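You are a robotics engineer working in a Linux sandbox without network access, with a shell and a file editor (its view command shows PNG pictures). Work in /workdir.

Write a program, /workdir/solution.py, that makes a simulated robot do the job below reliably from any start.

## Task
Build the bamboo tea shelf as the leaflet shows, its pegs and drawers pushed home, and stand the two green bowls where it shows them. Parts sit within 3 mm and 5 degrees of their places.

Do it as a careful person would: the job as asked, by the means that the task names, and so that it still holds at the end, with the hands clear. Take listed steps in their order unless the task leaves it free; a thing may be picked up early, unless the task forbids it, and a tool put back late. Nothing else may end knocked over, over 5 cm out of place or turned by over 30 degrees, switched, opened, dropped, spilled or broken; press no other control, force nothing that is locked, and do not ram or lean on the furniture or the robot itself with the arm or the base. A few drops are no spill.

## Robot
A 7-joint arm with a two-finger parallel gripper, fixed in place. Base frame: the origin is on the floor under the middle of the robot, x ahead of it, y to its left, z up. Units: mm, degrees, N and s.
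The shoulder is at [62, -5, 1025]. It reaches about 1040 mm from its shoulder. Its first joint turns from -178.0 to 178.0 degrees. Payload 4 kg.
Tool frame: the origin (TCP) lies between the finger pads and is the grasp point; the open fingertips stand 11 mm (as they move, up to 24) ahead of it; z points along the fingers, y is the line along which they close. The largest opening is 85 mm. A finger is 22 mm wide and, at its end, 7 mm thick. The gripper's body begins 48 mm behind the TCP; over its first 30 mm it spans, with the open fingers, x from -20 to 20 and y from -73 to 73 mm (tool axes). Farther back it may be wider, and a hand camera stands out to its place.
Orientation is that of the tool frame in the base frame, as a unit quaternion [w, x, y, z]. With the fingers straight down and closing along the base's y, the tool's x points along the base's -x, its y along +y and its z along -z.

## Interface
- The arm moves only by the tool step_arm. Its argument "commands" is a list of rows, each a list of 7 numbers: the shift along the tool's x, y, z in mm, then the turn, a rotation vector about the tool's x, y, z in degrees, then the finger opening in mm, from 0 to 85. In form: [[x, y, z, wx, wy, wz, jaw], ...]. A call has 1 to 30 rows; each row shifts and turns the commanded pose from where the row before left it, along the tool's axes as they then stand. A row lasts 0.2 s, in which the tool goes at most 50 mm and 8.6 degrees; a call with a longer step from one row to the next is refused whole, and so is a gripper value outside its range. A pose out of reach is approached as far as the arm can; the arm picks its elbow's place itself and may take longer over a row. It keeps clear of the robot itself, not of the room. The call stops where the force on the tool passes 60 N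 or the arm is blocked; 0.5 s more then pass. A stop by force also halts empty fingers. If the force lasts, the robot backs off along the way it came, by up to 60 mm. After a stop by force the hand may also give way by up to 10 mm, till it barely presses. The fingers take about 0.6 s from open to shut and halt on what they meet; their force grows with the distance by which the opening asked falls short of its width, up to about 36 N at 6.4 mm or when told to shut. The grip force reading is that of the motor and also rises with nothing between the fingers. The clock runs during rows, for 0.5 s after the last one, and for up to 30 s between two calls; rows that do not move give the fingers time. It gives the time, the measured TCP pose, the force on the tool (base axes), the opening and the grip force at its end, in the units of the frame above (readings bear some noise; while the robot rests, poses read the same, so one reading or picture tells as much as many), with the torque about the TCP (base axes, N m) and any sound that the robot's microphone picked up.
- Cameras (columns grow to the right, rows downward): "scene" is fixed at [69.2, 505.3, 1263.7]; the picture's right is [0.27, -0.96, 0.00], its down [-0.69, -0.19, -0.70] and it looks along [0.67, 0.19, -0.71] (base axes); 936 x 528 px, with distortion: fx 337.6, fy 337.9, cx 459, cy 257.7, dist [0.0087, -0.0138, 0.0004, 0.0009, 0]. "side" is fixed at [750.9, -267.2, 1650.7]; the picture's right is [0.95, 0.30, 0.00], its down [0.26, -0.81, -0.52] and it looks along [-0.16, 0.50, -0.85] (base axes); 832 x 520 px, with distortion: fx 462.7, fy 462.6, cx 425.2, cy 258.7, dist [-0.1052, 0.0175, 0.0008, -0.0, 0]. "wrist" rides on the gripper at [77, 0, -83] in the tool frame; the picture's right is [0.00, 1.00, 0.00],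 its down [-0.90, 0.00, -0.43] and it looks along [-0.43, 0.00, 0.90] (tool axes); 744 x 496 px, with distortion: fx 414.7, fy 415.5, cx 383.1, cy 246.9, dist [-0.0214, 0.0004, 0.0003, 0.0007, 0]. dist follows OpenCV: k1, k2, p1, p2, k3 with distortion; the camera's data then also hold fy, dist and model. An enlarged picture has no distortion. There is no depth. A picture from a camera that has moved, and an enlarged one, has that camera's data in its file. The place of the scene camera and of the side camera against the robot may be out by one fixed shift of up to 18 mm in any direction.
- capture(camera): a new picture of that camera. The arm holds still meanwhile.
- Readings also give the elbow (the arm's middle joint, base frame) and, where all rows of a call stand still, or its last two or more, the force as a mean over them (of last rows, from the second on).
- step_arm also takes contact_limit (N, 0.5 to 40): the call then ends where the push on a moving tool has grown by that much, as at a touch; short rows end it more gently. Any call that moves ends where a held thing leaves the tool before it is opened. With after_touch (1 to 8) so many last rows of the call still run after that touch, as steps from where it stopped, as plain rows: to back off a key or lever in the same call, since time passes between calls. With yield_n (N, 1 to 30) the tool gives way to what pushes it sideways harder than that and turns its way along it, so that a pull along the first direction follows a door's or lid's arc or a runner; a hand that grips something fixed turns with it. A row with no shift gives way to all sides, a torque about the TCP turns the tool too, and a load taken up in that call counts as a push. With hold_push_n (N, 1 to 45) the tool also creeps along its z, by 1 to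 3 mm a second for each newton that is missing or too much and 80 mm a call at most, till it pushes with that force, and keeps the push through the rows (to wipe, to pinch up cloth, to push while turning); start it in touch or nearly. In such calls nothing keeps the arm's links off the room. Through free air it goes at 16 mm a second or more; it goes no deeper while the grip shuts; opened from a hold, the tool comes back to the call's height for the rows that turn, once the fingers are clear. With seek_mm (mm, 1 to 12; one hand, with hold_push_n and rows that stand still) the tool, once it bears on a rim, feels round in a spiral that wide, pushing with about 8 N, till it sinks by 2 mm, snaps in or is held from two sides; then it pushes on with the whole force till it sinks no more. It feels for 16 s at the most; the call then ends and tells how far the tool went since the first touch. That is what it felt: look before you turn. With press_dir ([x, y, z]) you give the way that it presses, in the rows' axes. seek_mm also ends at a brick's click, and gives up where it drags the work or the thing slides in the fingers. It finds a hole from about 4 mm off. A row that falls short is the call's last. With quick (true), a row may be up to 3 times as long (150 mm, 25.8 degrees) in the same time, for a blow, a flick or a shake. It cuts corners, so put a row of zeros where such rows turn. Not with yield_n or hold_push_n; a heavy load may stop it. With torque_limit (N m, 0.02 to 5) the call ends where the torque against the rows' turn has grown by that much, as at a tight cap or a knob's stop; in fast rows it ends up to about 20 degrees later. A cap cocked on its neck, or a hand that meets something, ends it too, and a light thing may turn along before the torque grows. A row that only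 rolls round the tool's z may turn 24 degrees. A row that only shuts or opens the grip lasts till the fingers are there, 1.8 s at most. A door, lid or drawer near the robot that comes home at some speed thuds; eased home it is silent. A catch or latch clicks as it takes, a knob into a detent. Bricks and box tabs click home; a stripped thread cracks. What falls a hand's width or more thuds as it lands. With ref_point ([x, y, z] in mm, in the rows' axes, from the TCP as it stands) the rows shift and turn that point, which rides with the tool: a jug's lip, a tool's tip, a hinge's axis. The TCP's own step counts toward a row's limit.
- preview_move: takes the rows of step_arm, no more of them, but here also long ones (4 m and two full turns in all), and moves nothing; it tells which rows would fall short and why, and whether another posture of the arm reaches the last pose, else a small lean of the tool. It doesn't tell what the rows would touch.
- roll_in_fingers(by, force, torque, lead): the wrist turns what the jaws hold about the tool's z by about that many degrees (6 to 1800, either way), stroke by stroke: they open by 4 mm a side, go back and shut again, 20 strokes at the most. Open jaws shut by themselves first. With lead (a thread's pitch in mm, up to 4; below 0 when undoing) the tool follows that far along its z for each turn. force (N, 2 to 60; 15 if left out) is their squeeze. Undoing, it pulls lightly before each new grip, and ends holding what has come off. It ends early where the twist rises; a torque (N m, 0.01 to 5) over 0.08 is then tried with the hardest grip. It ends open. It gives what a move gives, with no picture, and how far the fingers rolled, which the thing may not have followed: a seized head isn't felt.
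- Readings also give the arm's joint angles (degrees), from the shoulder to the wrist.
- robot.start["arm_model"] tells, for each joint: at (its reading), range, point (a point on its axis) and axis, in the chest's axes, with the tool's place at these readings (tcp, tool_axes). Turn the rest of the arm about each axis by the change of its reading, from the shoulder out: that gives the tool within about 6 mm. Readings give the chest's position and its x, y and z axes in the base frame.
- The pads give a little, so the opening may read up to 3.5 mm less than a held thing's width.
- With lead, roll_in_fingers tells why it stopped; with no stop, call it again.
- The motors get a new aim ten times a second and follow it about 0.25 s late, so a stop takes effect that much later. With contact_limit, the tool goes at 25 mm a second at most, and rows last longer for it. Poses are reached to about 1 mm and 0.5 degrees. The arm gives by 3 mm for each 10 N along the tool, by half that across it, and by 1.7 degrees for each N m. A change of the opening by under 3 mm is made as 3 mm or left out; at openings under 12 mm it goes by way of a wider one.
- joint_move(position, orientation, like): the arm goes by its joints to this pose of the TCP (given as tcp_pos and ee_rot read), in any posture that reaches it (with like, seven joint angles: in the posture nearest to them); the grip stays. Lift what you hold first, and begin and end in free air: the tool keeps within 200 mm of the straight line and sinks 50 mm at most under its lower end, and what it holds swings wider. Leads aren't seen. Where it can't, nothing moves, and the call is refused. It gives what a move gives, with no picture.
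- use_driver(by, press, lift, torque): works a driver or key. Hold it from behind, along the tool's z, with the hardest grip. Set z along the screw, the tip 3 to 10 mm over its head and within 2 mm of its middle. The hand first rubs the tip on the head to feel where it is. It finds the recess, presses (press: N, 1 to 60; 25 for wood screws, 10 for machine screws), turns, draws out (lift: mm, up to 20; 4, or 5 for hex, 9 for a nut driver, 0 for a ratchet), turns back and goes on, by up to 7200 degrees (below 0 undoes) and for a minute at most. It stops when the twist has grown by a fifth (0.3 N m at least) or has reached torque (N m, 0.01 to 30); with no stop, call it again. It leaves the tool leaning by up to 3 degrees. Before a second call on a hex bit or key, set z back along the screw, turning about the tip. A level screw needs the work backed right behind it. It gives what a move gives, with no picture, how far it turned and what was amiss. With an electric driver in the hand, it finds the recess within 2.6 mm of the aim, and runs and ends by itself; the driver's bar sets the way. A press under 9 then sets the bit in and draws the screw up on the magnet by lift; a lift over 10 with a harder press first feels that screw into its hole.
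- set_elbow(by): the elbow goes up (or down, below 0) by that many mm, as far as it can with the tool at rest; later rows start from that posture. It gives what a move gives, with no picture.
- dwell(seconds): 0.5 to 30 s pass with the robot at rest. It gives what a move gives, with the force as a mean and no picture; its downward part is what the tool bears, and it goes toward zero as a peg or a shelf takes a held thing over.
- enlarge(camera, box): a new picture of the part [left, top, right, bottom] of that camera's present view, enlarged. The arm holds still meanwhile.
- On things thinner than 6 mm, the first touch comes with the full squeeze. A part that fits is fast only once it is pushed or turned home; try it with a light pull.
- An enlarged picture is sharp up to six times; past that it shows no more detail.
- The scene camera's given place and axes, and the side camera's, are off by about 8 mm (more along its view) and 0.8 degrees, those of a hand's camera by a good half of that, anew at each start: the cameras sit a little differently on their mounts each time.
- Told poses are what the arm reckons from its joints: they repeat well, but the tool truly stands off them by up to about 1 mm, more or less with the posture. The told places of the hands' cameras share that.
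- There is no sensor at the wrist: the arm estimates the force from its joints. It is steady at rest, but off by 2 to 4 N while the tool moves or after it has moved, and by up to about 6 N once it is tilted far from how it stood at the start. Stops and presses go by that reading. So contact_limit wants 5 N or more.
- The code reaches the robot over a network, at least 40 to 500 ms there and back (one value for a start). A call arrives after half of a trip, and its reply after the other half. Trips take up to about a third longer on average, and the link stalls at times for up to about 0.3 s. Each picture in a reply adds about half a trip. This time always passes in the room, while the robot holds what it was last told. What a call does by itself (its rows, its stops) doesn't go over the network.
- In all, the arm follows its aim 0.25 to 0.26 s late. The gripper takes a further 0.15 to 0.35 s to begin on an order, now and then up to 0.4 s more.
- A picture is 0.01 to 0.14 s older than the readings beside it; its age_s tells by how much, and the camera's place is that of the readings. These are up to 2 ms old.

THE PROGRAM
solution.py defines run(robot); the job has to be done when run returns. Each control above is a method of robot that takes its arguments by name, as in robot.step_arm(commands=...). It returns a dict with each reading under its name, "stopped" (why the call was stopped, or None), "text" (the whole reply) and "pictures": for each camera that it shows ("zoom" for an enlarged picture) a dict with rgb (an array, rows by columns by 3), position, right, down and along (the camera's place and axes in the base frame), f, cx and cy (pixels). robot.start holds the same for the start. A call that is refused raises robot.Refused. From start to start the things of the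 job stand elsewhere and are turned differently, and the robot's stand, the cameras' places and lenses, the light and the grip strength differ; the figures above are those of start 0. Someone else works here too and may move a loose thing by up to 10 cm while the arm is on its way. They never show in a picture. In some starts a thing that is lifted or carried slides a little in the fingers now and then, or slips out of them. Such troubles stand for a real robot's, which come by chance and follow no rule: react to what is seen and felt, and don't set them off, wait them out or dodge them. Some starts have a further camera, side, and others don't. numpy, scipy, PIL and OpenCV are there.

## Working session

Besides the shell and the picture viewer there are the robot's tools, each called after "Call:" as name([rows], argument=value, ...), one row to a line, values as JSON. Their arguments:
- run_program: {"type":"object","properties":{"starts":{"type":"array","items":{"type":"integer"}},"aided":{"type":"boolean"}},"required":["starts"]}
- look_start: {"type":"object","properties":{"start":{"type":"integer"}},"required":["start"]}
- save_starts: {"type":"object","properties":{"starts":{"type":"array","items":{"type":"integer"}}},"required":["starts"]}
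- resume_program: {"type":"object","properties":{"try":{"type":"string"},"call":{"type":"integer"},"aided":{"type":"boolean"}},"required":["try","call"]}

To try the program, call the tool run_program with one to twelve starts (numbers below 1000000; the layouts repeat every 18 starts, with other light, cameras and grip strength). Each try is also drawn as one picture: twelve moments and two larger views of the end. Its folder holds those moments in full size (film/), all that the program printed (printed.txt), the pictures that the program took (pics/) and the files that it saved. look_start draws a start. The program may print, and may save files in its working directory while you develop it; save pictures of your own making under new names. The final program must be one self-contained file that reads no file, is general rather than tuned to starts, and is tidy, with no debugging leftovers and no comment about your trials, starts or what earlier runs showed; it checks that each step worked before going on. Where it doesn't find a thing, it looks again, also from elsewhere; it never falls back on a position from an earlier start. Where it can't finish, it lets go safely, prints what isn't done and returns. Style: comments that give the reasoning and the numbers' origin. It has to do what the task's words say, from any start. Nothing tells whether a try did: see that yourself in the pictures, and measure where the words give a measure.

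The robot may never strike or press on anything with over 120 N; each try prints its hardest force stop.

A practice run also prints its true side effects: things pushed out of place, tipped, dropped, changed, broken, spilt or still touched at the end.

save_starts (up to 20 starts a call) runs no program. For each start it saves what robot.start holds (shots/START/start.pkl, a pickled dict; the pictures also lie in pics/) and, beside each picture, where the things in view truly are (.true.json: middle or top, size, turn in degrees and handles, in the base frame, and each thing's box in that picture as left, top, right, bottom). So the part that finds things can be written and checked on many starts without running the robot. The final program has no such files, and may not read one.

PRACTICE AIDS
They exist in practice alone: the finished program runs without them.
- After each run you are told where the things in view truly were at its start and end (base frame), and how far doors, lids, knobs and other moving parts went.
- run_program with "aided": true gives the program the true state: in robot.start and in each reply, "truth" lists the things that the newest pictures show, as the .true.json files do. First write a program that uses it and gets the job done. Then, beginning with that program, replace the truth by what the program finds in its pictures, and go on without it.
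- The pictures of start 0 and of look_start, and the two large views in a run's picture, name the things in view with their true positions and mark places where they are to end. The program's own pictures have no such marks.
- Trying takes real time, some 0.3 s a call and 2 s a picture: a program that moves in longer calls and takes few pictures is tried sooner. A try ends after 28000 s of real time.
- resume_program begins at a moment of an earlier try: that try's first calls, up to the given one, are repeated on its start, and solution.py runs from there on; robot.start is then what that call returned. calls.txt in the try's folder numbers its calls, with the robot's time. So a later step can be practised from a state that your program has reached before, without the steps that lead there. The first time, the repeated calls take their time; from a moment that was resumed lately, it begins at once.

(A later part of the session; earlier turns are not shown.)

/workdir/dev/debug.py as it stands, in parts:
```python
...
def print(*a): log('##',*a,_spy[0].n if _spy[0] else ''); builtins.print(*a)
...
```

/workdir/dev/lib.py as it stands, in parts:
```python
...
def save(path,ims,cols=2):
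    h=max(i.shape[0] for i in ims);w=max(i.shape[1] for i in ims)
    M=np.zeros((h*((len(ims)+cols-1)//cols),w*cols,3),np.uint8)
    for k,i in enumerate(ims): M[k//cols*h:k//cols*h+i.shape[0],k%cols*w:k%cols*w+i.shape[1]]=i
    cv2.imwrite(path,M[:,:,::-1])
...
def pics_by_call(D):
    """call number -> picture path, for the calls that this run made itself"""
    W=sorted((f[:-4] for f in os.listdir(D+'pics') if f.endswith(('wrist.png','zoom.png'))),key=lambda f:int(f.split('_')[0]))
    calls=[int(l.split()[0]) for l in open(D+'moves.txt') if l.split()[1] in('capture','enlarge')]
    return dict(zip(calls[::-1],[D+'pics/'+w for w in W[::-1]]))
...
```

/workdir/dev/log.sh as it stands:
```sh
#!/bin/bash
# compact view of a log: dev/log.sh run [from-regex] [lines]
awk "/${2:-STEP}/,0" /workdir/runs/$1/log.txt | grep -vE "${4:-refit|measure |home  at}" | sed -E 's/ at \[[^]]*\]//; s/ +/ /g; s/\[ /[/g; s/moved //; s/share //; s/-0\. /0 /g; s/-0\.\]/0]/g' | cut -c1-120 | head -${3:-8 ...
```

```bash
cd /workdir; sed -n '236,243p;340,347p;510,518p' runs/020_start8/moves.txt | cut -c1-230; awk '/STEP 8 peg 417/,/INSPECT 518/' runs/020_start8/log.txt | sed -E 's/ +/ /g' | cut -c1-150 | head -120
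```

```text
236 step_arm rows=8 {'contact_limit': 6} t=387.4 p=[522.9, 351.6, 819.3] q=[0.002, 0.934, -0.358, 0.004] F=[-2.0, -0.3, 5.1] M=[-0.37, -0.14, 0.02] gap=56.1 gf=37.4 j=[33.2, 49.6, -8.1, 73.8, 7.9, 57.1, -84.7] 
237 step_arm rows=4 {} t=388.8 p=[523.0, 351.6, 819.2] q=[0.002, 0.934, -0.358, 0.004] F=[-3.4, -1.3, 9.8] M=[-0.41, -0.11, -0.01] gap=56.1 gf=37.4 j=[33.2, 49.6, -8.0, 73.8, 7.9, 57.1, -84.7] 
238 step_arm rows=3 {} t=390.1 p=[523.0, 351.7, 819.2] q=[0.002, 0.934, -0.358, 0.004] F=[-1.4, -0.7, 6.4] M=[-0.36, -0.13, -0.01] gap=56.1 gf=37.5 j=[33.2, 49.5, -8.0, 73.9, 7.9, 57.0, -84.8] 
239 capture rows=0 {} t=None p=None q=None F=None M=None gap=None gf=None j=None 
240 step_arm rows=1 {} t=392.1 p=[523.0, 351.6, 819.3] q=[0.001, 0.934, -0.358, 0.004] F=[-0.4, 1.0, 0.6] M=[-0.35, -0.15, 0.06] gap=73.5 gf=0.1 j=[33.2, 49.5, -8.0, 74.0, 7.8, 56.9, -84.8] 
241 step_arm rows=4 {} t=393.5 p=[522.2, 351.6, 840.8] q=[0.001, 0.934, -0.358, 0.001] F=[-0.7, 2.3, -1.0] M=[-0.34, -0.07, -0.12] gap=73.5 gf=0.0 j=[32.9, 48.0, -8.3, 72.6, 7.2, 60.0, -84.2] 
242 step_arm rows=14 {} t=397.0 p=[522.6, 352.0, 889.9] q=[0.002, 0.934, -0.358, 0.0] F=[-0.3, 1.8, -0.1] M=[-0.37, -0.09, -0.12] gap=73.5 gf=0.0 j=[33.0, 44.8, -8.3, 69.1, 6.5, 66.7, -83.6] 
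243 step_arm rows=9 {} t=399.4 p=[522.7, 352.2, 919.4] q=[0.002, 0.934, -0.358, 0.0] F=[-1.3, 0.7, -0.5] M=[-0.18, -0.02, -0.16] gap=73.5 gf=0.0 j=[33.2, 43.3, -8.3, 66.3, 6.1, 71.0, -83.3] 
340 step_arm rows=19 {'contact_limit': 6} t=549.4 p=[515.5, 358.7, 891.0] q=[0.0, 0.935, -0.355, -0.001] F=[-1.6, 0.6, 3.8] M=[-0.3, -0.26, 0.09] gap=56.1 gf=37.4 j=[34.3, 44.5, -7.4, 69.5, 5.6, 66.5, -83.4] 
341 step_arm rows=4 {} t=550.8 p=[515.8, 358.9, 891.0] q=[0.0, 0.935, -0.355, -0.001] F=[-2.7, -0.4, 8.5] M=[-0.35, -0.21, 0.1] gap=56.1 gf=37.6 j=[34.4, 44.5, -7.3, 69.3, 5.5, 66.6, -83.4] 
342 step_arm rows=3 {} t=552.1 p=[515.6, 358.9, 891.0] q=[0.0, 0.935, -0.355, -0.001] F=[-1.8, 0.8, 3.9] M=[-0.29, -0.27, 0.08] gap=56.1 gf=37.5 j=[34.4, 44.5, -7.3, 69.4, 5.5, 66.5, -83.4] 
343 capture rows=0 {} t=None p=None q=None F=None M=None gap=None gf=None j=None 
344 step_arm rows=1 {} t=553.8 p=[515.7, 359.0, 889.3] q=[0.0, 0.935, -0.355, -0.001] F=[-1.3, 1.2, 0.7] M=[-0.24, -0.21, 0.17] gap=72.9 gf=0.1 j=[34.4, 44.6, -7.3, 69.6, 5.5, 66.2, -83.4] 
345 step_arm rows=4 {} t=555.3 p=[515.3, 358.7, 913.5] q=[0.0, 0.935, -0.355, -0.001] F=[-0.2, 1.2, -0.3] M=[-0.28, -0.07, -0.06] gap=72.9 gf=0.1 j=[34.4, 43.1, -7.3, 67.7, 5.3, 69.5, -83.2] 
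346 step_arm rows=14 {} t=558.7 p=[515.5, 358.4, 963.2] q=[0.0, 0.935, -0.355, -0.001] F=[0.2, 1.4, -0.7] M=[-0.27, 0.01, -0.25] gap=72.9 gf=0.0 j=[34.6, 40.9, -7.2, 62.5, 4.8, 76.9, -82.7] 
347 step_arm rows=9 {} t=561.1 p=[515.1, 358.7, 992.8] q=[0.0, 0.935, -0.355, -0.001] F=[0.4, 1.9, 0.2] M=[-0.4, 0.07, -0.17] gap=72.9 gf=0.0 j=[34.8, 40.1, -7.1, 58.5, 4.5, 81.7, -82.5] 
510 capture rows=0 {} t=None p=None q=None F=None M=None gap=None gf=None j=None 
511 enlarge rows=0 {} t=None p=None q=None F=None M=None gap=None gf=None j=None 
512 step_arm rows=13 {'contact_limit': 8} t=802.5 p=[554.9, 322.5, 918.4] q=[0.151, 0.369, 0.915, -0.059] F=[2.5, -3.4, 5.2] M=[0.02, -0.28, -0.06] gap=15.9 gf=37.7 j=[32.8, 44.5, -19.5, 69.6, 34.3, 71.3, 76.8] 
513 capture rows=0 {} t=None p=None q=None F=None M=None gap=None gf=None j=None 
514 enlarge rows=0 {} t=None p=None q=None F=None M=None gap=None gf=None j=None 
515 step_arm rows=1 {} t=805.5 p=[555.5, 321.4, 918.8] q=[0.151, 0.369, 0.915, -0.059] F=[-1.5, 0.7, -0.2] M=[-0.04, -0.34, -0.01] gap=32.7 gf=0.0 j=[32.6, 44.4, -19.6, 69.6, 34.2, 71.3, 77.0] 
516 step_arm rows=4 {} t=807.0 p=[545.0, 331.3, 937.6] q=[0.152, 0.364, 0.917, -0.062] F=[-1.1, 1.5, 0.3] M=[-0.14, -0.16, -0.13] gap=32.7 gf=0.1 j=[34.2, 43.5, -19.9, 67.8, 33.8, 74.4, 77.3] 
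517 step_arm rows=14 {} t=810.4 p=[533.5, 341.9, 984.2] q=[0.152, 0.364, 0.917, -0.062] F=[-0.6, 1.2, -0.3] M=[-0.25, -0.2, -0.2] gap=32.7 gf=0.0 j=[35.8, 41.4, -20.5, 62.9, 32.6, 81.2, 78.8] 
518 step_arm rows=9 {} t=812.9 p=[533.9, 342.2, 1013.7] q=[0.152, 0.364, 0.917, -0.062] F=[-1.6, 0.7, 0.2] M=[-0.19, -0.13, -0.05] gap=32.7 gf=0.0 j=[36.2, 40.6, -20.7, 58.9, 32.1, 85.5, 80.9] 
STEP 8 peg 417 t 432
 PICK peg [382. 321. 739.] cost 1.3 grip [-12. 0. 33.] 16 [ 1. -0. 0.] lean 11 0 417
 fit256 fitted peg at [379.6 330.2 731.5] moved [-1.6 -1. 2.1 -8.1 3.9 -0.1] share 0.80 n 402 pic 421
 fit257 fitted peg at [379. 330.1 732.2] moved [-0.1 -0.5 0.7 -1.1 1.4 0.3] share 0.83 n 495 pic 426
 fit258 fit_held at [374. 339.9 749. ] moved [ 1.6 0.6 0. -0.3 -0. 0.5] share 0.96 n 141 pic 431
 fit259 fit_held at [546.1 248.7 976.5] moved [-0. 0. -1.2 -0.1 0.9 -0.2] share 1.00 n 137 pic 438
 fit260 fit_shelf at [515.2 344.4 731.4] moved [ 0.1 -0.9 0.6 -0.1 0.1 -0.3] share 0.72 n 312 pic 437
 fit261 fit_shelf at [515.2 344.4 731.4] moved [ 0.2 -0.8 0.6 -0.1 0.1 -0.4] share 0.72 n 312 pic 437
 fit262 fit_held at [585.1 292.2 928.7] moved [-0.1 -0. 0.1 -0.1 0.5 -0.1] share 0.97 n 139 pic 442
 fit263 fit_held at [585.5 292.5 902.4] moved [-0. -0. 0.1 -0.1 0.1 0. ] share 0.98 n 138 pic 445
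 fit264 fit_shelf at [515.7 344.3 731.2] moved [ 0.5 0.3 0.3 -0.2 0.1 -0.1] share 0.75 n 450 pic 444
 fit265 fit_shelf at [515.8 344.4 731.1] moved [ 0.5 0.4 0.3 -0.1 0.1 -0.1] share 0.75 n 449 pic 444
 fit266 home at [516.1 344.4 731.1] moved [ 0.2 0.3 0.3 -0. 0. 0.3] share 0.80 n 275 pic 444
 fit267 home at [513.7 346.6 731. ] moved [ 1. 0.3 0.2 0. -0. 0.3] share 0.42 n 253 pic 444
 fit268 home at [509. 350.9 731.1] moved [-1.4 0.3 0.3 0. -0. 0.3] share 0.46 n 221 pic 444
 fit269 fit_held at [572.3 306.1 903.4] moved [-0. -0. 0.1 0.1 1.1 -0.3] share 0.97 n 107 pic 449
 fit270 fit_shelf at [515.1 345.9 732.5] moved [-1.6 0.7 1.6 -0. -0.1 0.2] share 0.42 n 133 pic 448
 fit271 fit_shelf at [515. 346. 732.5] moved [-1.7 0.7 1.7 -0. -0. 0.4] share 0.41 n 133 pic 448
## Trouble: the shelf does not show where it stood. 449
 fit272 fit_held at [602.4 278.5 925. ] moved [-1.7 -0.1 3.9 -0. -0.5 -0. ] share 0.96 n 138 pic 452
 fit273 fit_held at [602.4 278.5 925. ] moved [-1.7 -0.1 3.8 0. 14.5 -0. ] share 0.95 n 138 pic 452
 fit274 fit_held at [602.4 278.5 925. ] moved [ -1.7 -0.1 3.9 -0. -15.3 -0. ] share 0.96 n 132 pic 452
 fit275 fit_held at [602.3 278.7 925.3] moved [-1.5 -0.1 3.5 0. 29.2 -0. ] share 0.97 n 138 pic 452
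 fit276 fit_held at [604.2 276.9 921.8] moved [ -4.1 -0.1 7.1 -0. -26.1 -0.1] share 0.90 n 119 pic 452
 fit277 fit_held at [593. 286.8 942. ] moved [ 10.8 -0.3 -13.2 -0.3 4.7 0.1] share 0.80 n 118 pic 452
 fit278 fit_held at [606.2 275. 917.3] moved [-6.9 -0.1 11.5 0. 6.9 0. ] share 0.47 n 77 pic 452
 fit279 fit_held at [590.1 289.8 948.1] moved [ 15. -0.1 -19.3 0. 7.1 0. ] share 0.62 n 143 pic 452
 fit280 fit_held at [598.4 282.3 939.1] moved [ 3.8 -0.1 -10.2 0.4 -4.4 0.2] share 0.55 n 87 pic 452
 fit281 fit_held at [603.1 276.8 925.8] moved [-3.4 -0.9 3.1 0.3 5.9 0. ] share 0.45 n 97 pic 452
 fit282 fit_held at [587.4 292.5 964.4] moved [ 18.8 0. -35.5 -0.3 -12.8 -0.1] share 0.64 n 153 pic 452
 fit283 fit_held at [603.1 276.8 925.7] moved [-3.4 -0.9 3.1 0.3 20.7 0.1] share 0.44 n 97 pic 452
 fit284 fit_held at [593.6 286.9 951. ] moved [ 10.4 0.1 -22.2 -0.5 -11.3 0.1] share 0.49 n 165 pic 452
STEP 8 peg 452 t 470
 fit285 fit_held at [544.2 249.5 978.5] moved [ 0. 0.1 -0.7 0.1 0.4 0. ] share 1.00 n 131 pic 456
 fit286 fit_shelf at [514.6 345.5 731.9] moved [-1.6 0.1 1.1 -0.1 -0.1 -0.3] share 0.54 n 324 pic 455
 fit287 fit_shelf at [514.6 345.7 732.1] moved [-1.8 0.3 1.3 -0.1 -0.1 -0.5] share 0.53 n 317 pic 455
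 fit288 fit_held at [583.2 294.8 931.8] moved [ 0. -0. 0.3 0. 0.6 0.1] share 1.00 n 145 pic 460
 fit289 fit_held at [583.3 295.1 908.6] moved [ 0. 0. 0. 0.1 3.1 -0. ] share 0.72 n 155 pic 463
 fit290 fit_held at [583.8 294.6 909.1] moved [-0.6 0. -0.5 0.3 18.9 -0.3] share 0.98 n 164 pic 463
 fit291 fit_shelf at [514.9 345.7 732. ] moved [ 0.1 0.3 1.2 -0.1 -0.1 0. ] share 0.42 n 463 pic 462
 fit292 fit_shelf at [515. 345.7 732. ] moved [ 0.1 0.4 1.2 -0.1 -0.1 -0. ] share 0.42 n 463 pic 462
## Trouble: the shelf does not show where it stood. 463
 fit293 fit_held at [614.6 265.4 933.1] moved [-0.9 -0.1 1.4 0.1 -0.5 0.1] share 0.94 n 131 pic 466
 fit294 fit_held at [614.6 265.4 933.1] moved [-0.9 -0.1 1.4 0.1 14.4 0.1] share 0.95 n 131 pic 466
 fit295 fit_held at [614.6 265.5 933.2] moved [ -0.8 -0.1 1.4 0.1 -15.4 0.1] share 0.95 n 131 pic 466
 fit296 fit_held at [614.7 265.4 933. ] moved [-1. -0.1 1.5 0.1 29.2 0.1] share 0.94 n 131 pic 466
 fit297 fit_held at [616.3 263.7 915.3] moved [-3.2 -0.1 19.2 -0. 18.8 0.1] share 0.37 n 107 pic 466
 fit298 fit_held at [614.8 265.2 932.9] moved [-1.1 -0.1 1.7 0. 43.8 0.1] share 0.93 n 131 pic 466
 fit299 fit_held at [599.4 279.5 956.8] moved [ 19.8 -0.3 -22.3 0. 5.2 0.1] share 0.54 n 158 pic 466
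 fit300 fit_held at [599.8 279.4 953.6] moved [ 19.5 -0.1 -19. -0.4 -14.6 0.3] share 0.50 n 136 pic 466
 fit301 fit_held at [605.8 274.7 968.2] moved [ 11.9 0.5 -33.6 -0.5 -18.2 -0.2] share 0.63 n 153 pic 466
 fit302 fit_held at [608.1 271.9 940.7] moved [ 8.3 0.1 -6.2 -0.1 16.7 -0.1] share 0.48 n 107 pic 466
 fit303 fit_held at [601.7 277.8 953.5] moved [ 17. 0. -19. 0. -1.1 -0.2] share 0.49 n 168 pic 466
 fit304 fit_held at [609.9 268.7 936.3] moved [ 4.8 -1. -1.8 0.4 7.2 -0. ] share 0.30 n 98 pic 466
 fit305 fit_held at [601.8 277.7 953.4] moved [ 16.9 -0. -18.8 0. -16. -0.2] share 0.49 n 167 pic 466
STEP 8 peg 466 t 486
PUT AWAY 466
 fit306 fit_held at [374.4 339.4 786.6] moved [ 0.2 0.1 -0.5 0.2 -0.7 -0. ] share 0.99 n 131 pic 470
 [471] STOP touch
 PICK peg [381. 321. 738.] cost 1.6 grip [-19. 0. 28.] 16 [ 0.9 -0. 0.3] lean 19 20 474
 fit307 fitted peg at [379. 329.6 731.2] moved [ 0.3 0.3 1.1 0.3 -1.8 0.2] share 0.92 n 314 pic 477
 fit308 fitted peg at [378.9 329.7 730.9] moved [-0.1 0. -0.3 0.5 -0.5 -0.4] share 0.91 n 304 pic 482
 fit309 fit_held at [374.2 342.6 743.7] moved [ 0.6 0.6 -0. -0.2 -0. 0.3] share 0.99 n 99 pic 487
 fit310 fit_held at [544.1 248.5 975.6] moved [-0.1 -0. -1.9 -0.1 0.5 -0.1] share 1.00 n 111 pic 494
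 fit311 fit_shelf at [515.2 345.7 731.6] moved [ 0.3 0.6 0.8 -0.1 0. 0. ] share 0.44 n 326 pic 493
 fit312 fit_shelf at [515.3 345.8 731.6] moved [ 0.3 0.7 0.8 -0.1 0. -0. ] share 0.44 n 325 pic 493
## Trouble: the shelf does not show where it stood. 494
 fit313 fit_held at [ 544.3 248.6 1001.2] moved [ 0. 0.1 1.8 -0.1 -0.3 -0.1] share 0.95 n 113 pic 496
 fit314 fit_held at [ 544.3 248.6 1001.2] moved [ 0. 0. 1.8 -0.1 14.7 -0.1] share 0.93 n 111 pic 496
 fit315 fit_held at [ 544.3 248.6 1001.1] moved [ 0. 0.1 1.9 -0.1 -15.2 -0.1] share 0.95 n 116 pic 496
 fit316 fit_held at [ 541.9 250.8 1016.4] moved [ 3.3 -0. -13.4 -0.2 11.8 -0. ] share 0.81 n 115 pic 496
 fit317 fit_held at [ 544.3 248.6 1001. ] moved [ -0. 0.1 2. -0.2 -30. -0.1] share 0.93 n 117 pic 496
 fit318 fit_held at [ 542.4 250.7 1014.4] moved [ 2.9 0.2 -11.3 0.4 25.8 -0.2] share 0.83 n 107 pic 496
 fit319 fit_held at [ 546.5 246.2 1023. ] moved [ -3.2 -0.4 -19.9 1.1 -25.3 1. ] share 0.57 n 149 pic 496
 fit320 fit_held at [ 541.3 251.5 1031.9] moved [ 4.2 -0.1 -28.9 -0.1 0.6 0.1] share 0.68 n 132 pic 496
 fit321 fit_held at [543. 249.1 992.1] moved [ 1.4 -0.4 10.9 -0.1 10.1 -0.1] share 0.55 n 85 pic 496
 fit322 fit_held at [ 541.2 251.5 1032.2] moved [ 4.3 -0. -29.2 -0. 15.4 0.1] share 0.67 n 134 pic 496
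 fit323 fit_held at [ 542.8 250.1 1026.4] moved [ 2.1 0. -23.3 0.3 -2.6 0.2] share 0.65 n 108 pic 496
 fit324 fit_held at [ 541.2 251.6 1032.3] moved [ 4.3 -0. -29.2 -0.1 30.4 0.1] share 0.66 n 134 pic 496
 fit325 fit_held at [ 540. 252.4 1018.6] moved [ 5.8 -0.1 -15.5 -0.1 -2.7 0.2] share 0.60 n 155 pic 496
STEP 8 peg 496 t 518
 fit326 fit_held at [543.6 248.6 974.6] moved [-0.1 -0. -1.6 -0.1 0.4 -0. ] share 1.00 n 113 pic 500
 fit327 fit_shelf at [515. 345.8 731.6] moved [ 0.1 0.5 0.8 -0.1 0. -0. ] share 0.46 n 324 pic 499
 fit328 fit_shelf at [515.1 345.9 731.6] moved [ 0.1 0.6 0.8 -0.1 0. -0.1] share 0.46 n 326 pic 499
 fit329 fit_held at [585.7 293.4 926.2] moved [-0. -0. 0.2 -0.1 0.2 0. ] share 1.00 n 120 pic 504
 fit330 fit_held at [585.5 293.5 901.5] moved [ 0.1 0.1 0.6 -0.1 -1.8 -0. ] share 0.55 n 100 pic 507
 fit331 fit_held at [585.6 293.2 900.1] moved [-0.2 -0. 2. 0.2 20.2 -0.3] share 0.99 n 138 pic 507
 fit332 fit_shelf at [515.1 345.8 732.7] moved [ 0.1 0. 1.9 -0. 0. -0.1] share 0.47 n 448 pic 506
 fit333 fit_shelf at [515.1 345.8 732.7] moved [ 0.1 0.1 1.8 -0. 0. -0.1] share 0.47 n 448 pic 506
 fit334 home at [515.3 346. 732.4] moved [-0. 0.3 1.6 0. 0. -0.2] share 0.45 n 310 pic 506
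 fit335 home at [511.7 349.3 732.6] moved [-0.8 0.3 1.8 0. 0. -0.2] share 0.32 n 318 pic 506
 fit336 home at [509.5 351.3 732.7] moved [ 0.1 0.3 1.8 0. 0. -0.2] share 0.29 n 325 pic 506
 fit337 fit_held at [570.5 307.6 904.1] moved [ 0. 0.1 -0.6 0.2 3.6 -0.2] share 0.65 n 116 pic 511
 fit338 fit_held at [570.9 307.2 903.7] moved [-0.5 0. -0.2 0.2 17.6 -0.2] share 0.90 n 150 pic 511
 fit339 fit_shelf at [514.5 346.3 731.6] moved [-0.8 -0. 0.8 -0. -0. 0.6] share 0.52 n 125 pic 510
 fit340 fit_shelf at [514.5 346.2 731.7] moved [-0.7 -0.1 0.9 -0. -0. 1.1] share 0.51 n 124 pic 510
 fit341 home at [514.4 346.3 731.7] moved [-0.1 -0. 0.9 0. 0. 0.4] share 0.56 n 114 pic 510
 fit342 home at [511.6 348.8 731.7] moved [ 0.2 -0.1 0.9 0. -0. 0.4] share 0.50 n 125 pic 510
 fit343 home at [509.2 351. 731.7] moved [ 0.9 -0.1 0.9 0. -0. 0.4] share 0.74 n 126 pic 510
 way_left [-23. 0.6 9.6 -0.2 -17.8 -1. ] F [-0.7 -1.2 4.6]
 fit344 fit_held at [558.4 318.5 902.6] moved [ 0. -0.1 0.9 0.1 0.7 -0.3] share 0.41 n 99 pic 514
 fit345 fit_held at [561.4 315.7 900.1] moved [-4. -0.1 3.4 0.1 -3.6 0. ] share 0.31 n 90 pic 514
 fit346 fit_held at [559. 318.2 902.3] moved [-0.6 0. 1.2 0.2 22.9 0.5] share 0.98 n 141 pic 514
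 fit347 fit_shelf at [513.4 347.4 733.9] moved [-1.6 0.1 3.1 0. -0. 0.2] share 0.53 n 103 pic 513
 fit348 fit_shelf at [512.1 348.7 734. ] moved [-3.4 0.1 3.2 -0. -0. 0.2] share 0.58 n 103 pic 513
 fit349 home at [512.1 348.6 734. ] moved [-1.7 0. 3.2 0. -0. 0.1] share 0.59 n 103 pic 513
 fit350 home at [506.7 353.5 733.9] moved [-5.1 -0. 3.1 0. -0. 0. ] share 0.67 n 108 pic 513
 fit351 home at [506.6 353.6 733.9] moved [-1.1 -0. 3.1 0. -0. 0. ] share 0.68 n 109 pic 513
 way_left [-10.4 0.1 7.9 -0.5 -23. -1.8] F [ 2.5 -3.4 5.2]
## Trouble: the arm did not get where it should: out of reach. 516
INSPECT 518
```

```bash
cd /workdir; cat dev/mont.py; cd runs/020_start8/fits; python3 /workdir/dev/mont.py /tmp/m.png 2 1.0 260.jpg 264.jpg 270.jpg 286.jpg 291.jpg 332.jpg; sed -n '443,449p;461,463p' ../moves.txt | cut -c1-160
```

```text
import sys
from PIL import Image
# usage: mont.py out cols scale files...
out,cols,sc=sys.argv[1],int(sys.argv[2]),float(sys.argv[3]); fs=sys.argv[4:]
ims=[]
for f in fs:
    rot=f.endswith('@r'); f=f[:-2] if rot else f
    im=Image.open(f).convert('RGB')
    if rot: im=im.rotate(180)
    ims.append(im.resize((int(im.width*sc),int(im.height*sc)),Image.LANCZOS))
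w=max(i.width for i in ims);h=max(i.height for i in ims)
M=Image.new('RGB',(w*cols,h*((len(ims)+cols-1)//cols)))
for i,im in enumerate(ims): M.paste(im,((i%cols)*w,(i//cols)*h))
M.save(out)
443 step_arm rows=7 {'contact_limit': 7} t=707.0 p=[585.5, 292.9, 918.5] q=[0.008, 0.36, 0.933, -0.009] F=[-0.2, 1.1, 3.1] M=[-0.22, -0.02, 0.04] gap=15.9 gf=37
444 capture rows=0 {} t=None p=None q=None F=None M=None gap=None gf=None j=None 
445 enlarge rows=0 {} t=None p=None q=None F=None M=None gap=None gf=None j=None 
446 step_arm rows=3 {'contact_limit': 6} t=709.4 p=[585.6, 293.9, 918.1] q=[0.006, 0.357, 0.934, -0.008] F=[-0.5, 0.3, 4.4] M=[-0.13, -0.04, 0.07] gap=15.9 gf=3
447 step_arm rows=15 {'contact_limit': 8} t=713.0 p=[572.2, 306.9, 919.4] q=[0.009, 0.358, 0.934, -0.007] F=[0.8, -1.3, 6.9] M=[-0.03, -0.37, 0.01] gap=15.9 gf=
448 capture rows=0 {} t=None p=None q=None F=None M=None gap=None gf=None j=None 
449 enlarge rows=0 {} t=None p=None q=None F=None M=None gap=None gf=None j=None 
461 step_arm rows=7 {'contact_limit': 7} t=726.8 p=[582.9, 295.9, 924.5] q=[0.024, 0.364, 0.931, -0.011] F=[-0.6, 0.6, 6.7] M=[-0.06, 0.09, 0.13] gap=15.9 gf=38
462 capture rows=0 {} t=None p=None q=None F=None M=None gap=None gf=None j=None 
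463 enlarge rows=0 {} t=None p=None q=None F=None M=None gap=None gf=None j=None 
```

View /tmp/m.png

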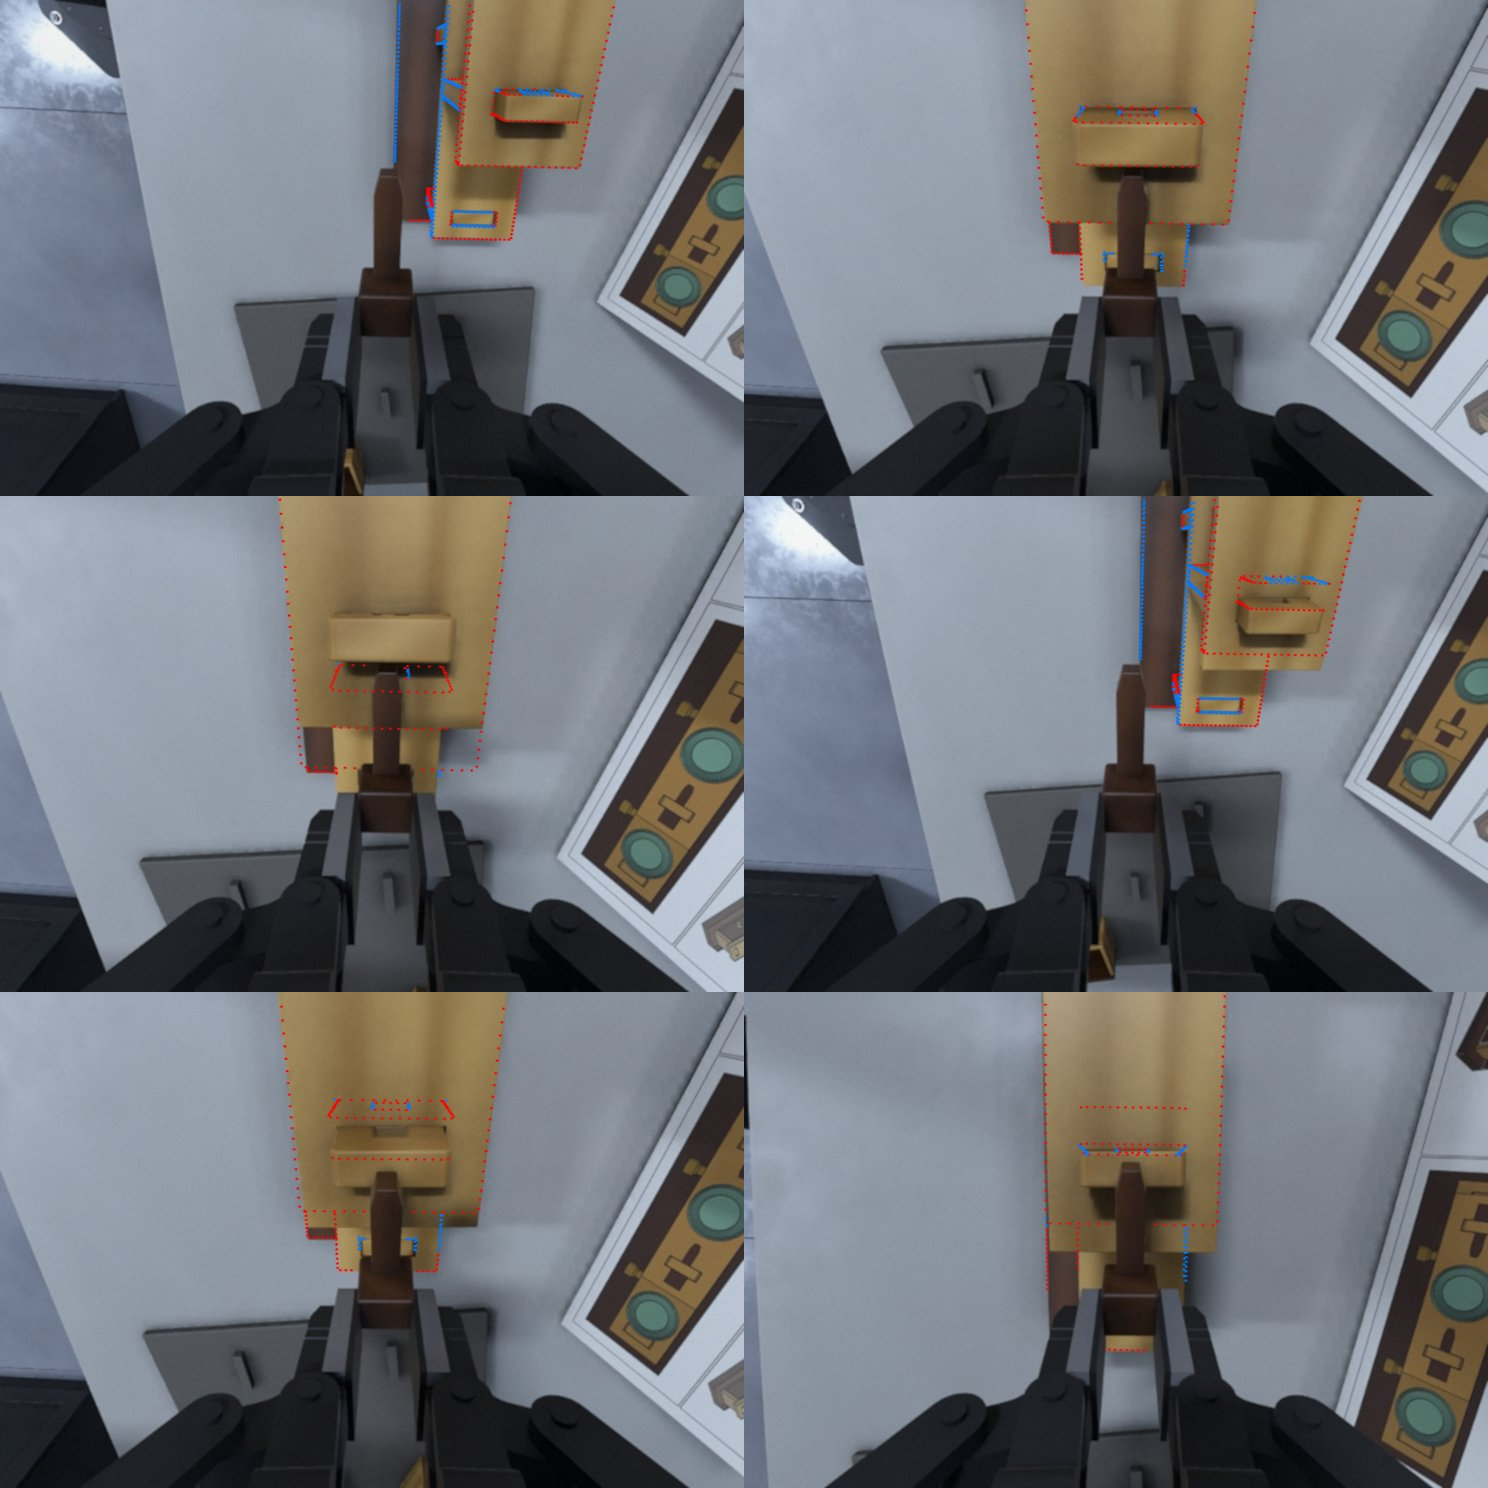

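```bash
cd /workdir; dev/log.sh 020_start4 'STEP 7' 130 'fit[0-9]+ |STOP touch' | cut -c1-150; grep -ahE '^ +\[[0-9]+\] (step_arm|preview)' runs/0*/log.txt | sed -E 's/[0-9.-]+/N/g' | cut -c1-250 | sort | uniq -c | sort -rn | head -12
```

```text
STEP 7 peg 275 t 256
 PICK peg [291. -23. 742.] cost 1.0 grip [-15. 0. 26.] 16 [1. 0 0.2] lean 7 10 275
## Trouble: the shelf does not show where it stood. 307
STEP 7 peg 310 t 292
 way_left [-16.4 0.5 0.9 0.2 -0.3 -0.3] F [0.6 0.7 1.9]
 way_left [-0.9 0.5 -0.6 0.1 -3.4 -0.3] F [0.4 1.1 2.9]
 MEASURE peg [-0.4 0.3 0. -0.8 -0.2 -0.3]
 MEASURE peg [-0.2 0.1 0.6 -0.9 1.3 0.4]
STEP 8 peg 354 t 333
 PICK peg [378. 181. 747.] cost 1.8 grip [-8. 0. 32.] 16 [1. 0. -0.2] lean 10 10 354
 way_left [-14.8 0 0.4 -0.3 -2.4 -0.3] F [0.3 -2.1 4. ]
 way_left [2.3 0. 0.7 0.1 -0.6 -0.2] F [-0.7 -0.3 3.5]
 MEASURE peg [-11.8 0.4 -0.3 0.3 0.2 -0.3]
 MEASURE peg [0.3 -0.1 0.1 -0.4 0.7 -0.1]
STEP 9 drawer 419 t 393
 PICK drawer [317. -556. 759.] cost 3.5 grip [0. -51. 38.] 14 [0 0.9 0.5] lean 30 30 419
 way_left [-0.2 -49.2 -0.4 -0.5 1.1 -0.2] F [0.4 0.9 2. ]
 way_left [-0.3 -40.2 0.1 -0.2 0.1 -0.3] F [-0.3 -0.3 0.8]
 MEASURE drawer [-0.4 -40.3 -1.9 -0.1 0 -0.8]
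 MEASURE drawer [-0.2 -0.2 0.4 -0.3 -0.7 -0.3]
STEP 10 drawer 470 t 457
 PICK drawer [567. -537. 757.] cost 2.3 grip [50. -2. 52.] 3.5 [0. 0.9 -0.3] lean 12 20 470
 PICK drawer [342. 233. 760.] cost 0.4 grip [50. -9. 48.] 3.5 [0. 1. 0] lean 3 0 491
## Trouble: the fingers did not close on the drawer. 501
INSPECT 503
 MEASURE peg [-1.2 0.5 -0.2 -0.6 -0.4 -0.3]
 MEASURE peg [0. -0.5 -0.6 -0.9 -0.9 0.7]
 MEASURE drawer [-0.6 -0.2 -0.7 -0.8 -0.7 0.5]
 after inspect: done [0, 1, 2, 3, 4, 5, 6, 7, 8, 9] lost []
STEP 10 drawer 512 t 499
 PICK drawer [341. 233. 760.] cost 1.9 grip [50. -9. 48.] 3.5 [0. 1. 0] lean 3 0 512
## Trouble: the drawer, or something next to it, is not where it was. 518
INSPECT 519
 MEASURE peg [-1.3 0.5 -0.3 -0.7 -0.4 -0.4]
 MEASURE peg [0. -0.5 -0.5 -1.1 -0.8 0.7]
 MEASURE drawer [-0.2 -0.3 -0.4 -1.6 -0.3 0.1]
 SEARCH 540 [('drawer', (array([340., 167., 760.]), 0))]
 after inspect: done [0, 1, 2, 3, 4, 5, 6, 7, 8, 9] lost []
STEP 10 drawer 540 t 524
 PICK drawer [340. 167. 760.] cost 0.4 grip [50. -9. 48.] 3.5 [0. 1. 0] lean 0 0 540
 way_left [-0.8 -48.9 1. -0.9 -0.2 -0.1] F [0.7 -2.1 0.6]
 way_left [-1.6 -39.3 0.1 -0.9 0 0 ] F [1. -1.4 0.3]
 MEASURE drawer [0.7 -37.6 -0.1 0.2 -1.4 -0.3]
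 MEASURE drawer [-0.1 -0.3 0.9 -0.4 -0.5 -0.2]
STEP 11 bowl 589 t 573
 PICK bowl [524. 82. 757.] cost -0.3 grip [0 0. 39.] 49.5 [-1. 0. 0] lean 1 0 589
 way_left [-0.3 0.1 0.5 -0.2 0.1 0.5] F [-0.3 -0.6 1.6]
 MEASURE bowl [0.1 -0.8 0.4 -0.1 0.2 -0.7]
STEP 12 bowl 631 t 604
 PICK bowl [669. 246. 746.] cost -0.3 grip [0 0. 39.] 49.5 [-1. 0. 0] lean 2 0 631
 way_left [-0.4 -0.6 0.9 -0.1 0. -0.6] F [0.1 -0.8 3.2]
 MEASURE bowl [-0.2 -1.7 0.3 -0.1 -0.2 -0.5]
INSPECT 673
 MEASURE peg [-1.3 0.5 -0.2 -0.3 0.7 -0.1]
 MEASURE peg [0. -0.4 0.2 -1.3 2.3 -0.1]
 MEASURE drawer [-1.1 0.2 -0.3 0.4 0.5 0.6]
 MEASURE drawer [0.2 -0.2 -0.2 -0.2 -0.4 -0.2]
 MEASURE bowl [0.1 -0.5 0.5 0.3 -0.1 0. ]
 MEASURE bowl [-0.4 -1.5 0.4 0.2 0.2 -0.2]
 after inspect: done [0, 1, 2, 3, 4, 5, 6, 7, 8, 9, 10, 11, 12] lost []
## The tea shelf is built and the bowls stand on it. 684
      2    [N] step_arm: ['heard: thud']
      1    [N] step_arm: ['out of reach, approached as far as the arm can: row N (row N: joint N at its end (N is at the shoulder); short by N mm and N degrees)']
      1    [N] preview_move: ['would fall short: row N (row N: joint N at its end (N is at the shoulder); short by N mm and N degrees; another posture of the arm reaches the last pose)']
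```

```bash
cd /workdir; sed -n '486,503p' runs/020_start4/moves.txt | cut -c1-175; awk '/PICK drawer \[342/,/INSPECT 519/' runs/020_start4/log.txt | sed -E 's/ +/ /g' | cut -c1-150 | grep -E 'drawer' | grep -v way_left | head -30; cat runs/020_start4/printed.txt; python3 - <<'EOF'
exec(open('/workdir/dev/lib.py').read())
P=pics_by_call('/workdir/runs/020_start4/')
cs=[c for c in sorted(P) if 486<=c<=520]; print(cs)
save('/tmp/m.png',[cv2.resize(cv2.imread(P[c]+'.png')[:,:,::-1],None,fx=0.6,fy=0.6) for c in cs],3)
EOF
```

```text
486 step_arm rows=23 {} t=763.8 p=[347.7, 185.0, 826.1] q=[-0.002, 0.986, -0.009, -0.169] F=[-0.2, -0.5, 1.3] M=[-0.05, -0.25, 0.08] gap=4.0 gf=31.8 j=[9.5, 37.6, -22.6, 107.2
487 capture rows=0 {} t=None p=None q=None F=None M=None gap=None gf=None j=None 
488 step_arm rows=13 {'contact_limit': 6} t=767.1 p=[349.0, 183.5, 794.1] q=[-0.002, 0.985, 0.001, -0.175] F=[-1.4, -1.2, 2.6] M=[0.08, -0.43, 0.24] gap=4.0 gf=32.4 j=[10.1, 4
489 step_arm rows=1 {} t=768.3 p=[349.0, 183.5, 794.1] q=[-0.002, 0.985, 0.0, -0.175] F=[-1.2, -1.2, 2.6] M=[0.12, -0.42, 0.24] gap=20.8 gf=0.1 j=[10.1, 41.8, -21.5, 107.6, 5.
490 step_arm rows=4 {} t=769.7 p=[357.9, 183.8, 818.2] q=[-0.002, 0.985, 0.0, -0.174] F=[-0.1, -0.2, 0.7] M=[0.07, -0.39, -0.3] gap=20.8 gf=0.1 j=[9.4, 39.6, -22.0, 105.3, 4.9
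491 step_arm rows=3 {} t=770.8 p=[377.6, 184.3, 869.6] q=[-0.003, 0.985, 0.0, -0.174] F=[-1.7, -2.3, 3.3] M=[0.38, -0.53, -0.19] gap=20.8 gf=0.1 j=[8.3, 35.9, -22.6, 99.1, 3.5
492 preview_move rows=1 {} t=None p=None q=None F=None M=None gap=None gf=None j=None 
493 step_arm rows=4 {} t=772.6 p=[341.4, 84.4, 897.6] q=[0.003, 1.0, 0.004, 0.0] F=[-0.3, 0.0, 1.3] M=[0.09, -0.15, 0.17] gap=85.2 gf=0.0 j=[-1.6, 12.4, -21.3, 125.6, 7.0, 43.
494 capture rows=0 {} t=None p=None q=None F=None M=None gap=None gf=None j=None 
495 preview_move rows=2 {} t=None p=None q=None F=None M=None gap=None gf=None j=None 
496 step_arm rows=4 {} t=774.2 p=[341.6, 184.6, 866.7] q=[0.003, 1.0, 0.003, -0.001] F=[-1.4, -0.5, 0.1] M=[0.08, -0.42, 0.06] gap=85.2 gf=0.1 j=[16.7, 21.4, -21.2, 121.0, 12.
497 capture rows=0 {} t=None p=None q=None F=None M=None gap=None gf=None j=None 
498 step_arm rows=3 {} t=775.6 p=[341.6, 184.4, 826.8] q=[0.006, 1.0, 0.004, -0.008] F=[-1.0, -0.2, 2.2] M=[0.2, -0.34, 0.26] gap=20.5 gf=0.1 j=[19.1, 26.9, -18.5, 123.0, 15.2
499 step_arm rows=8 {'contact_limit': 8} t=777.8 p=[340.9, 183.4, 786.5] q=[0.007, 1.0, 0.003, -0.008] F=[0.1, -1.0, 2.8] M=[0.41, -0.15, 0.36] gap=20.5 gf=0.2 j=[22.2, 32.4, 
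500 step_arm rows=1 {} t=778.9 p=[341.1, 183.4, 787.6] q=[0.007, 1.0, 0.003, -0.008] F=[0.1, -0.4, 2.2] M=[0.24, -0.08, 0.21] gap=0.0 gf=25.6 j=[22.1, 32.2, -14.7, 125.1, 18.3
501 step_arm rows=1 {} t=780.1 p=[341.1, 183.4, 787.6] q=[0.007, 1.0, 0.003, -0.008] F=[0.1, -0.4, 2.2] M=[0.23, -0.07, 0.23] gap=20.8 gf=0.1 j=[22.1, 32.2, -14.7, 125.1, 18.3
502 step_arm rows=14 {} t=783.4 p=[342.1, 184.1, 836.7] q=[0.006, 1.0, 0.003, -0.008] F=[-1.4, -1.2, -0.3] M=[0.17, -0.52, 0.06] gap=20.8 gf=0.0 j=[17.5, 25.8, -20.4, 122.3, 1
503 step_arm rows=9 {} t=785.8 p=[341.8, 184.4, 866.2] q=[0.006, 1.0, 0.003, -0.008] F=[0.1, -2.1, 0.6] M=[0.42, -0.35, -0.19] gap=20.8 gf=0.0 j=[15.8, 22.1, -22.3, 120.2, 12.
 PICK drawer [342. 233. 760.] cost 0.4 grip [50. -9. 48.] 3.5 [ 0. 1. -0.] lean 3 0 491
 fit315 fitted drawer at [349.5 233.3 738.4] moved [-0.1 -1.1 -0.6 -0.8 -0.4 -0.1] share 0.78 n 659 pic 494
 fit316 fitted drawer at [349.5 233.3 738.4] moved [-0. -0. 0. -0. 0. -0.] share 0.78 n 659 pic 497
## Trouble: the fingers did not close on the drawer. 501
 MEASURE drawer [-0.6 -0.2 -0.7 -0.8 -0.7 0.5]
STEP 10 drawer 512 t 499
 PICK drawer [341. 233. 760.] cost 1.9 grip [50. -9. 48.] 3.5 [ 0. 1. -0.] lean 3 0 512
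 fit343 fitted drawer at [346.5 229.3 735.1] moved [ 3.9 -3. -3.3 -0.6 -5.2 1.5] share 0.19 n 740 pic 515
 fit344 fitted drawer at [348.1 229.5 729.2] moved [ 3.9 -1.6 6.8 -1.1 -4.6 1. ] share 0.15 n 667 pic 515
 fit345 fitted drawer at [350.6 232. 727.6] moved [ 1.3 1.1 -2.8 6. -5.6 1.3] share 0.17 n 663 pic 515
 fit346 fitted drawer at [346.9 236.6 739. ] moved [-3.3 -2.5 -7.4 -0.8 2.3 0.3] share 0.19 n 700 pic 515
 fit347 fitted drawer at [349.5 233.2 756.4] moved [ 0.1 -0.1 2. -1. 0.3 1.6] share 0.16 n 744 pic 515
## Trouble: the drawer, or something next to it, is not where it was. 518
Trouble: the shelf does not show where it stood.
Trouble: the fingers did not close on the drawer.
Trouble: the drawer, or something next to it, is not where it was.
The tea shelf is built and the bowls stand on it.
[487, 494, 497, 506, 509, 512, 515, 518]
```

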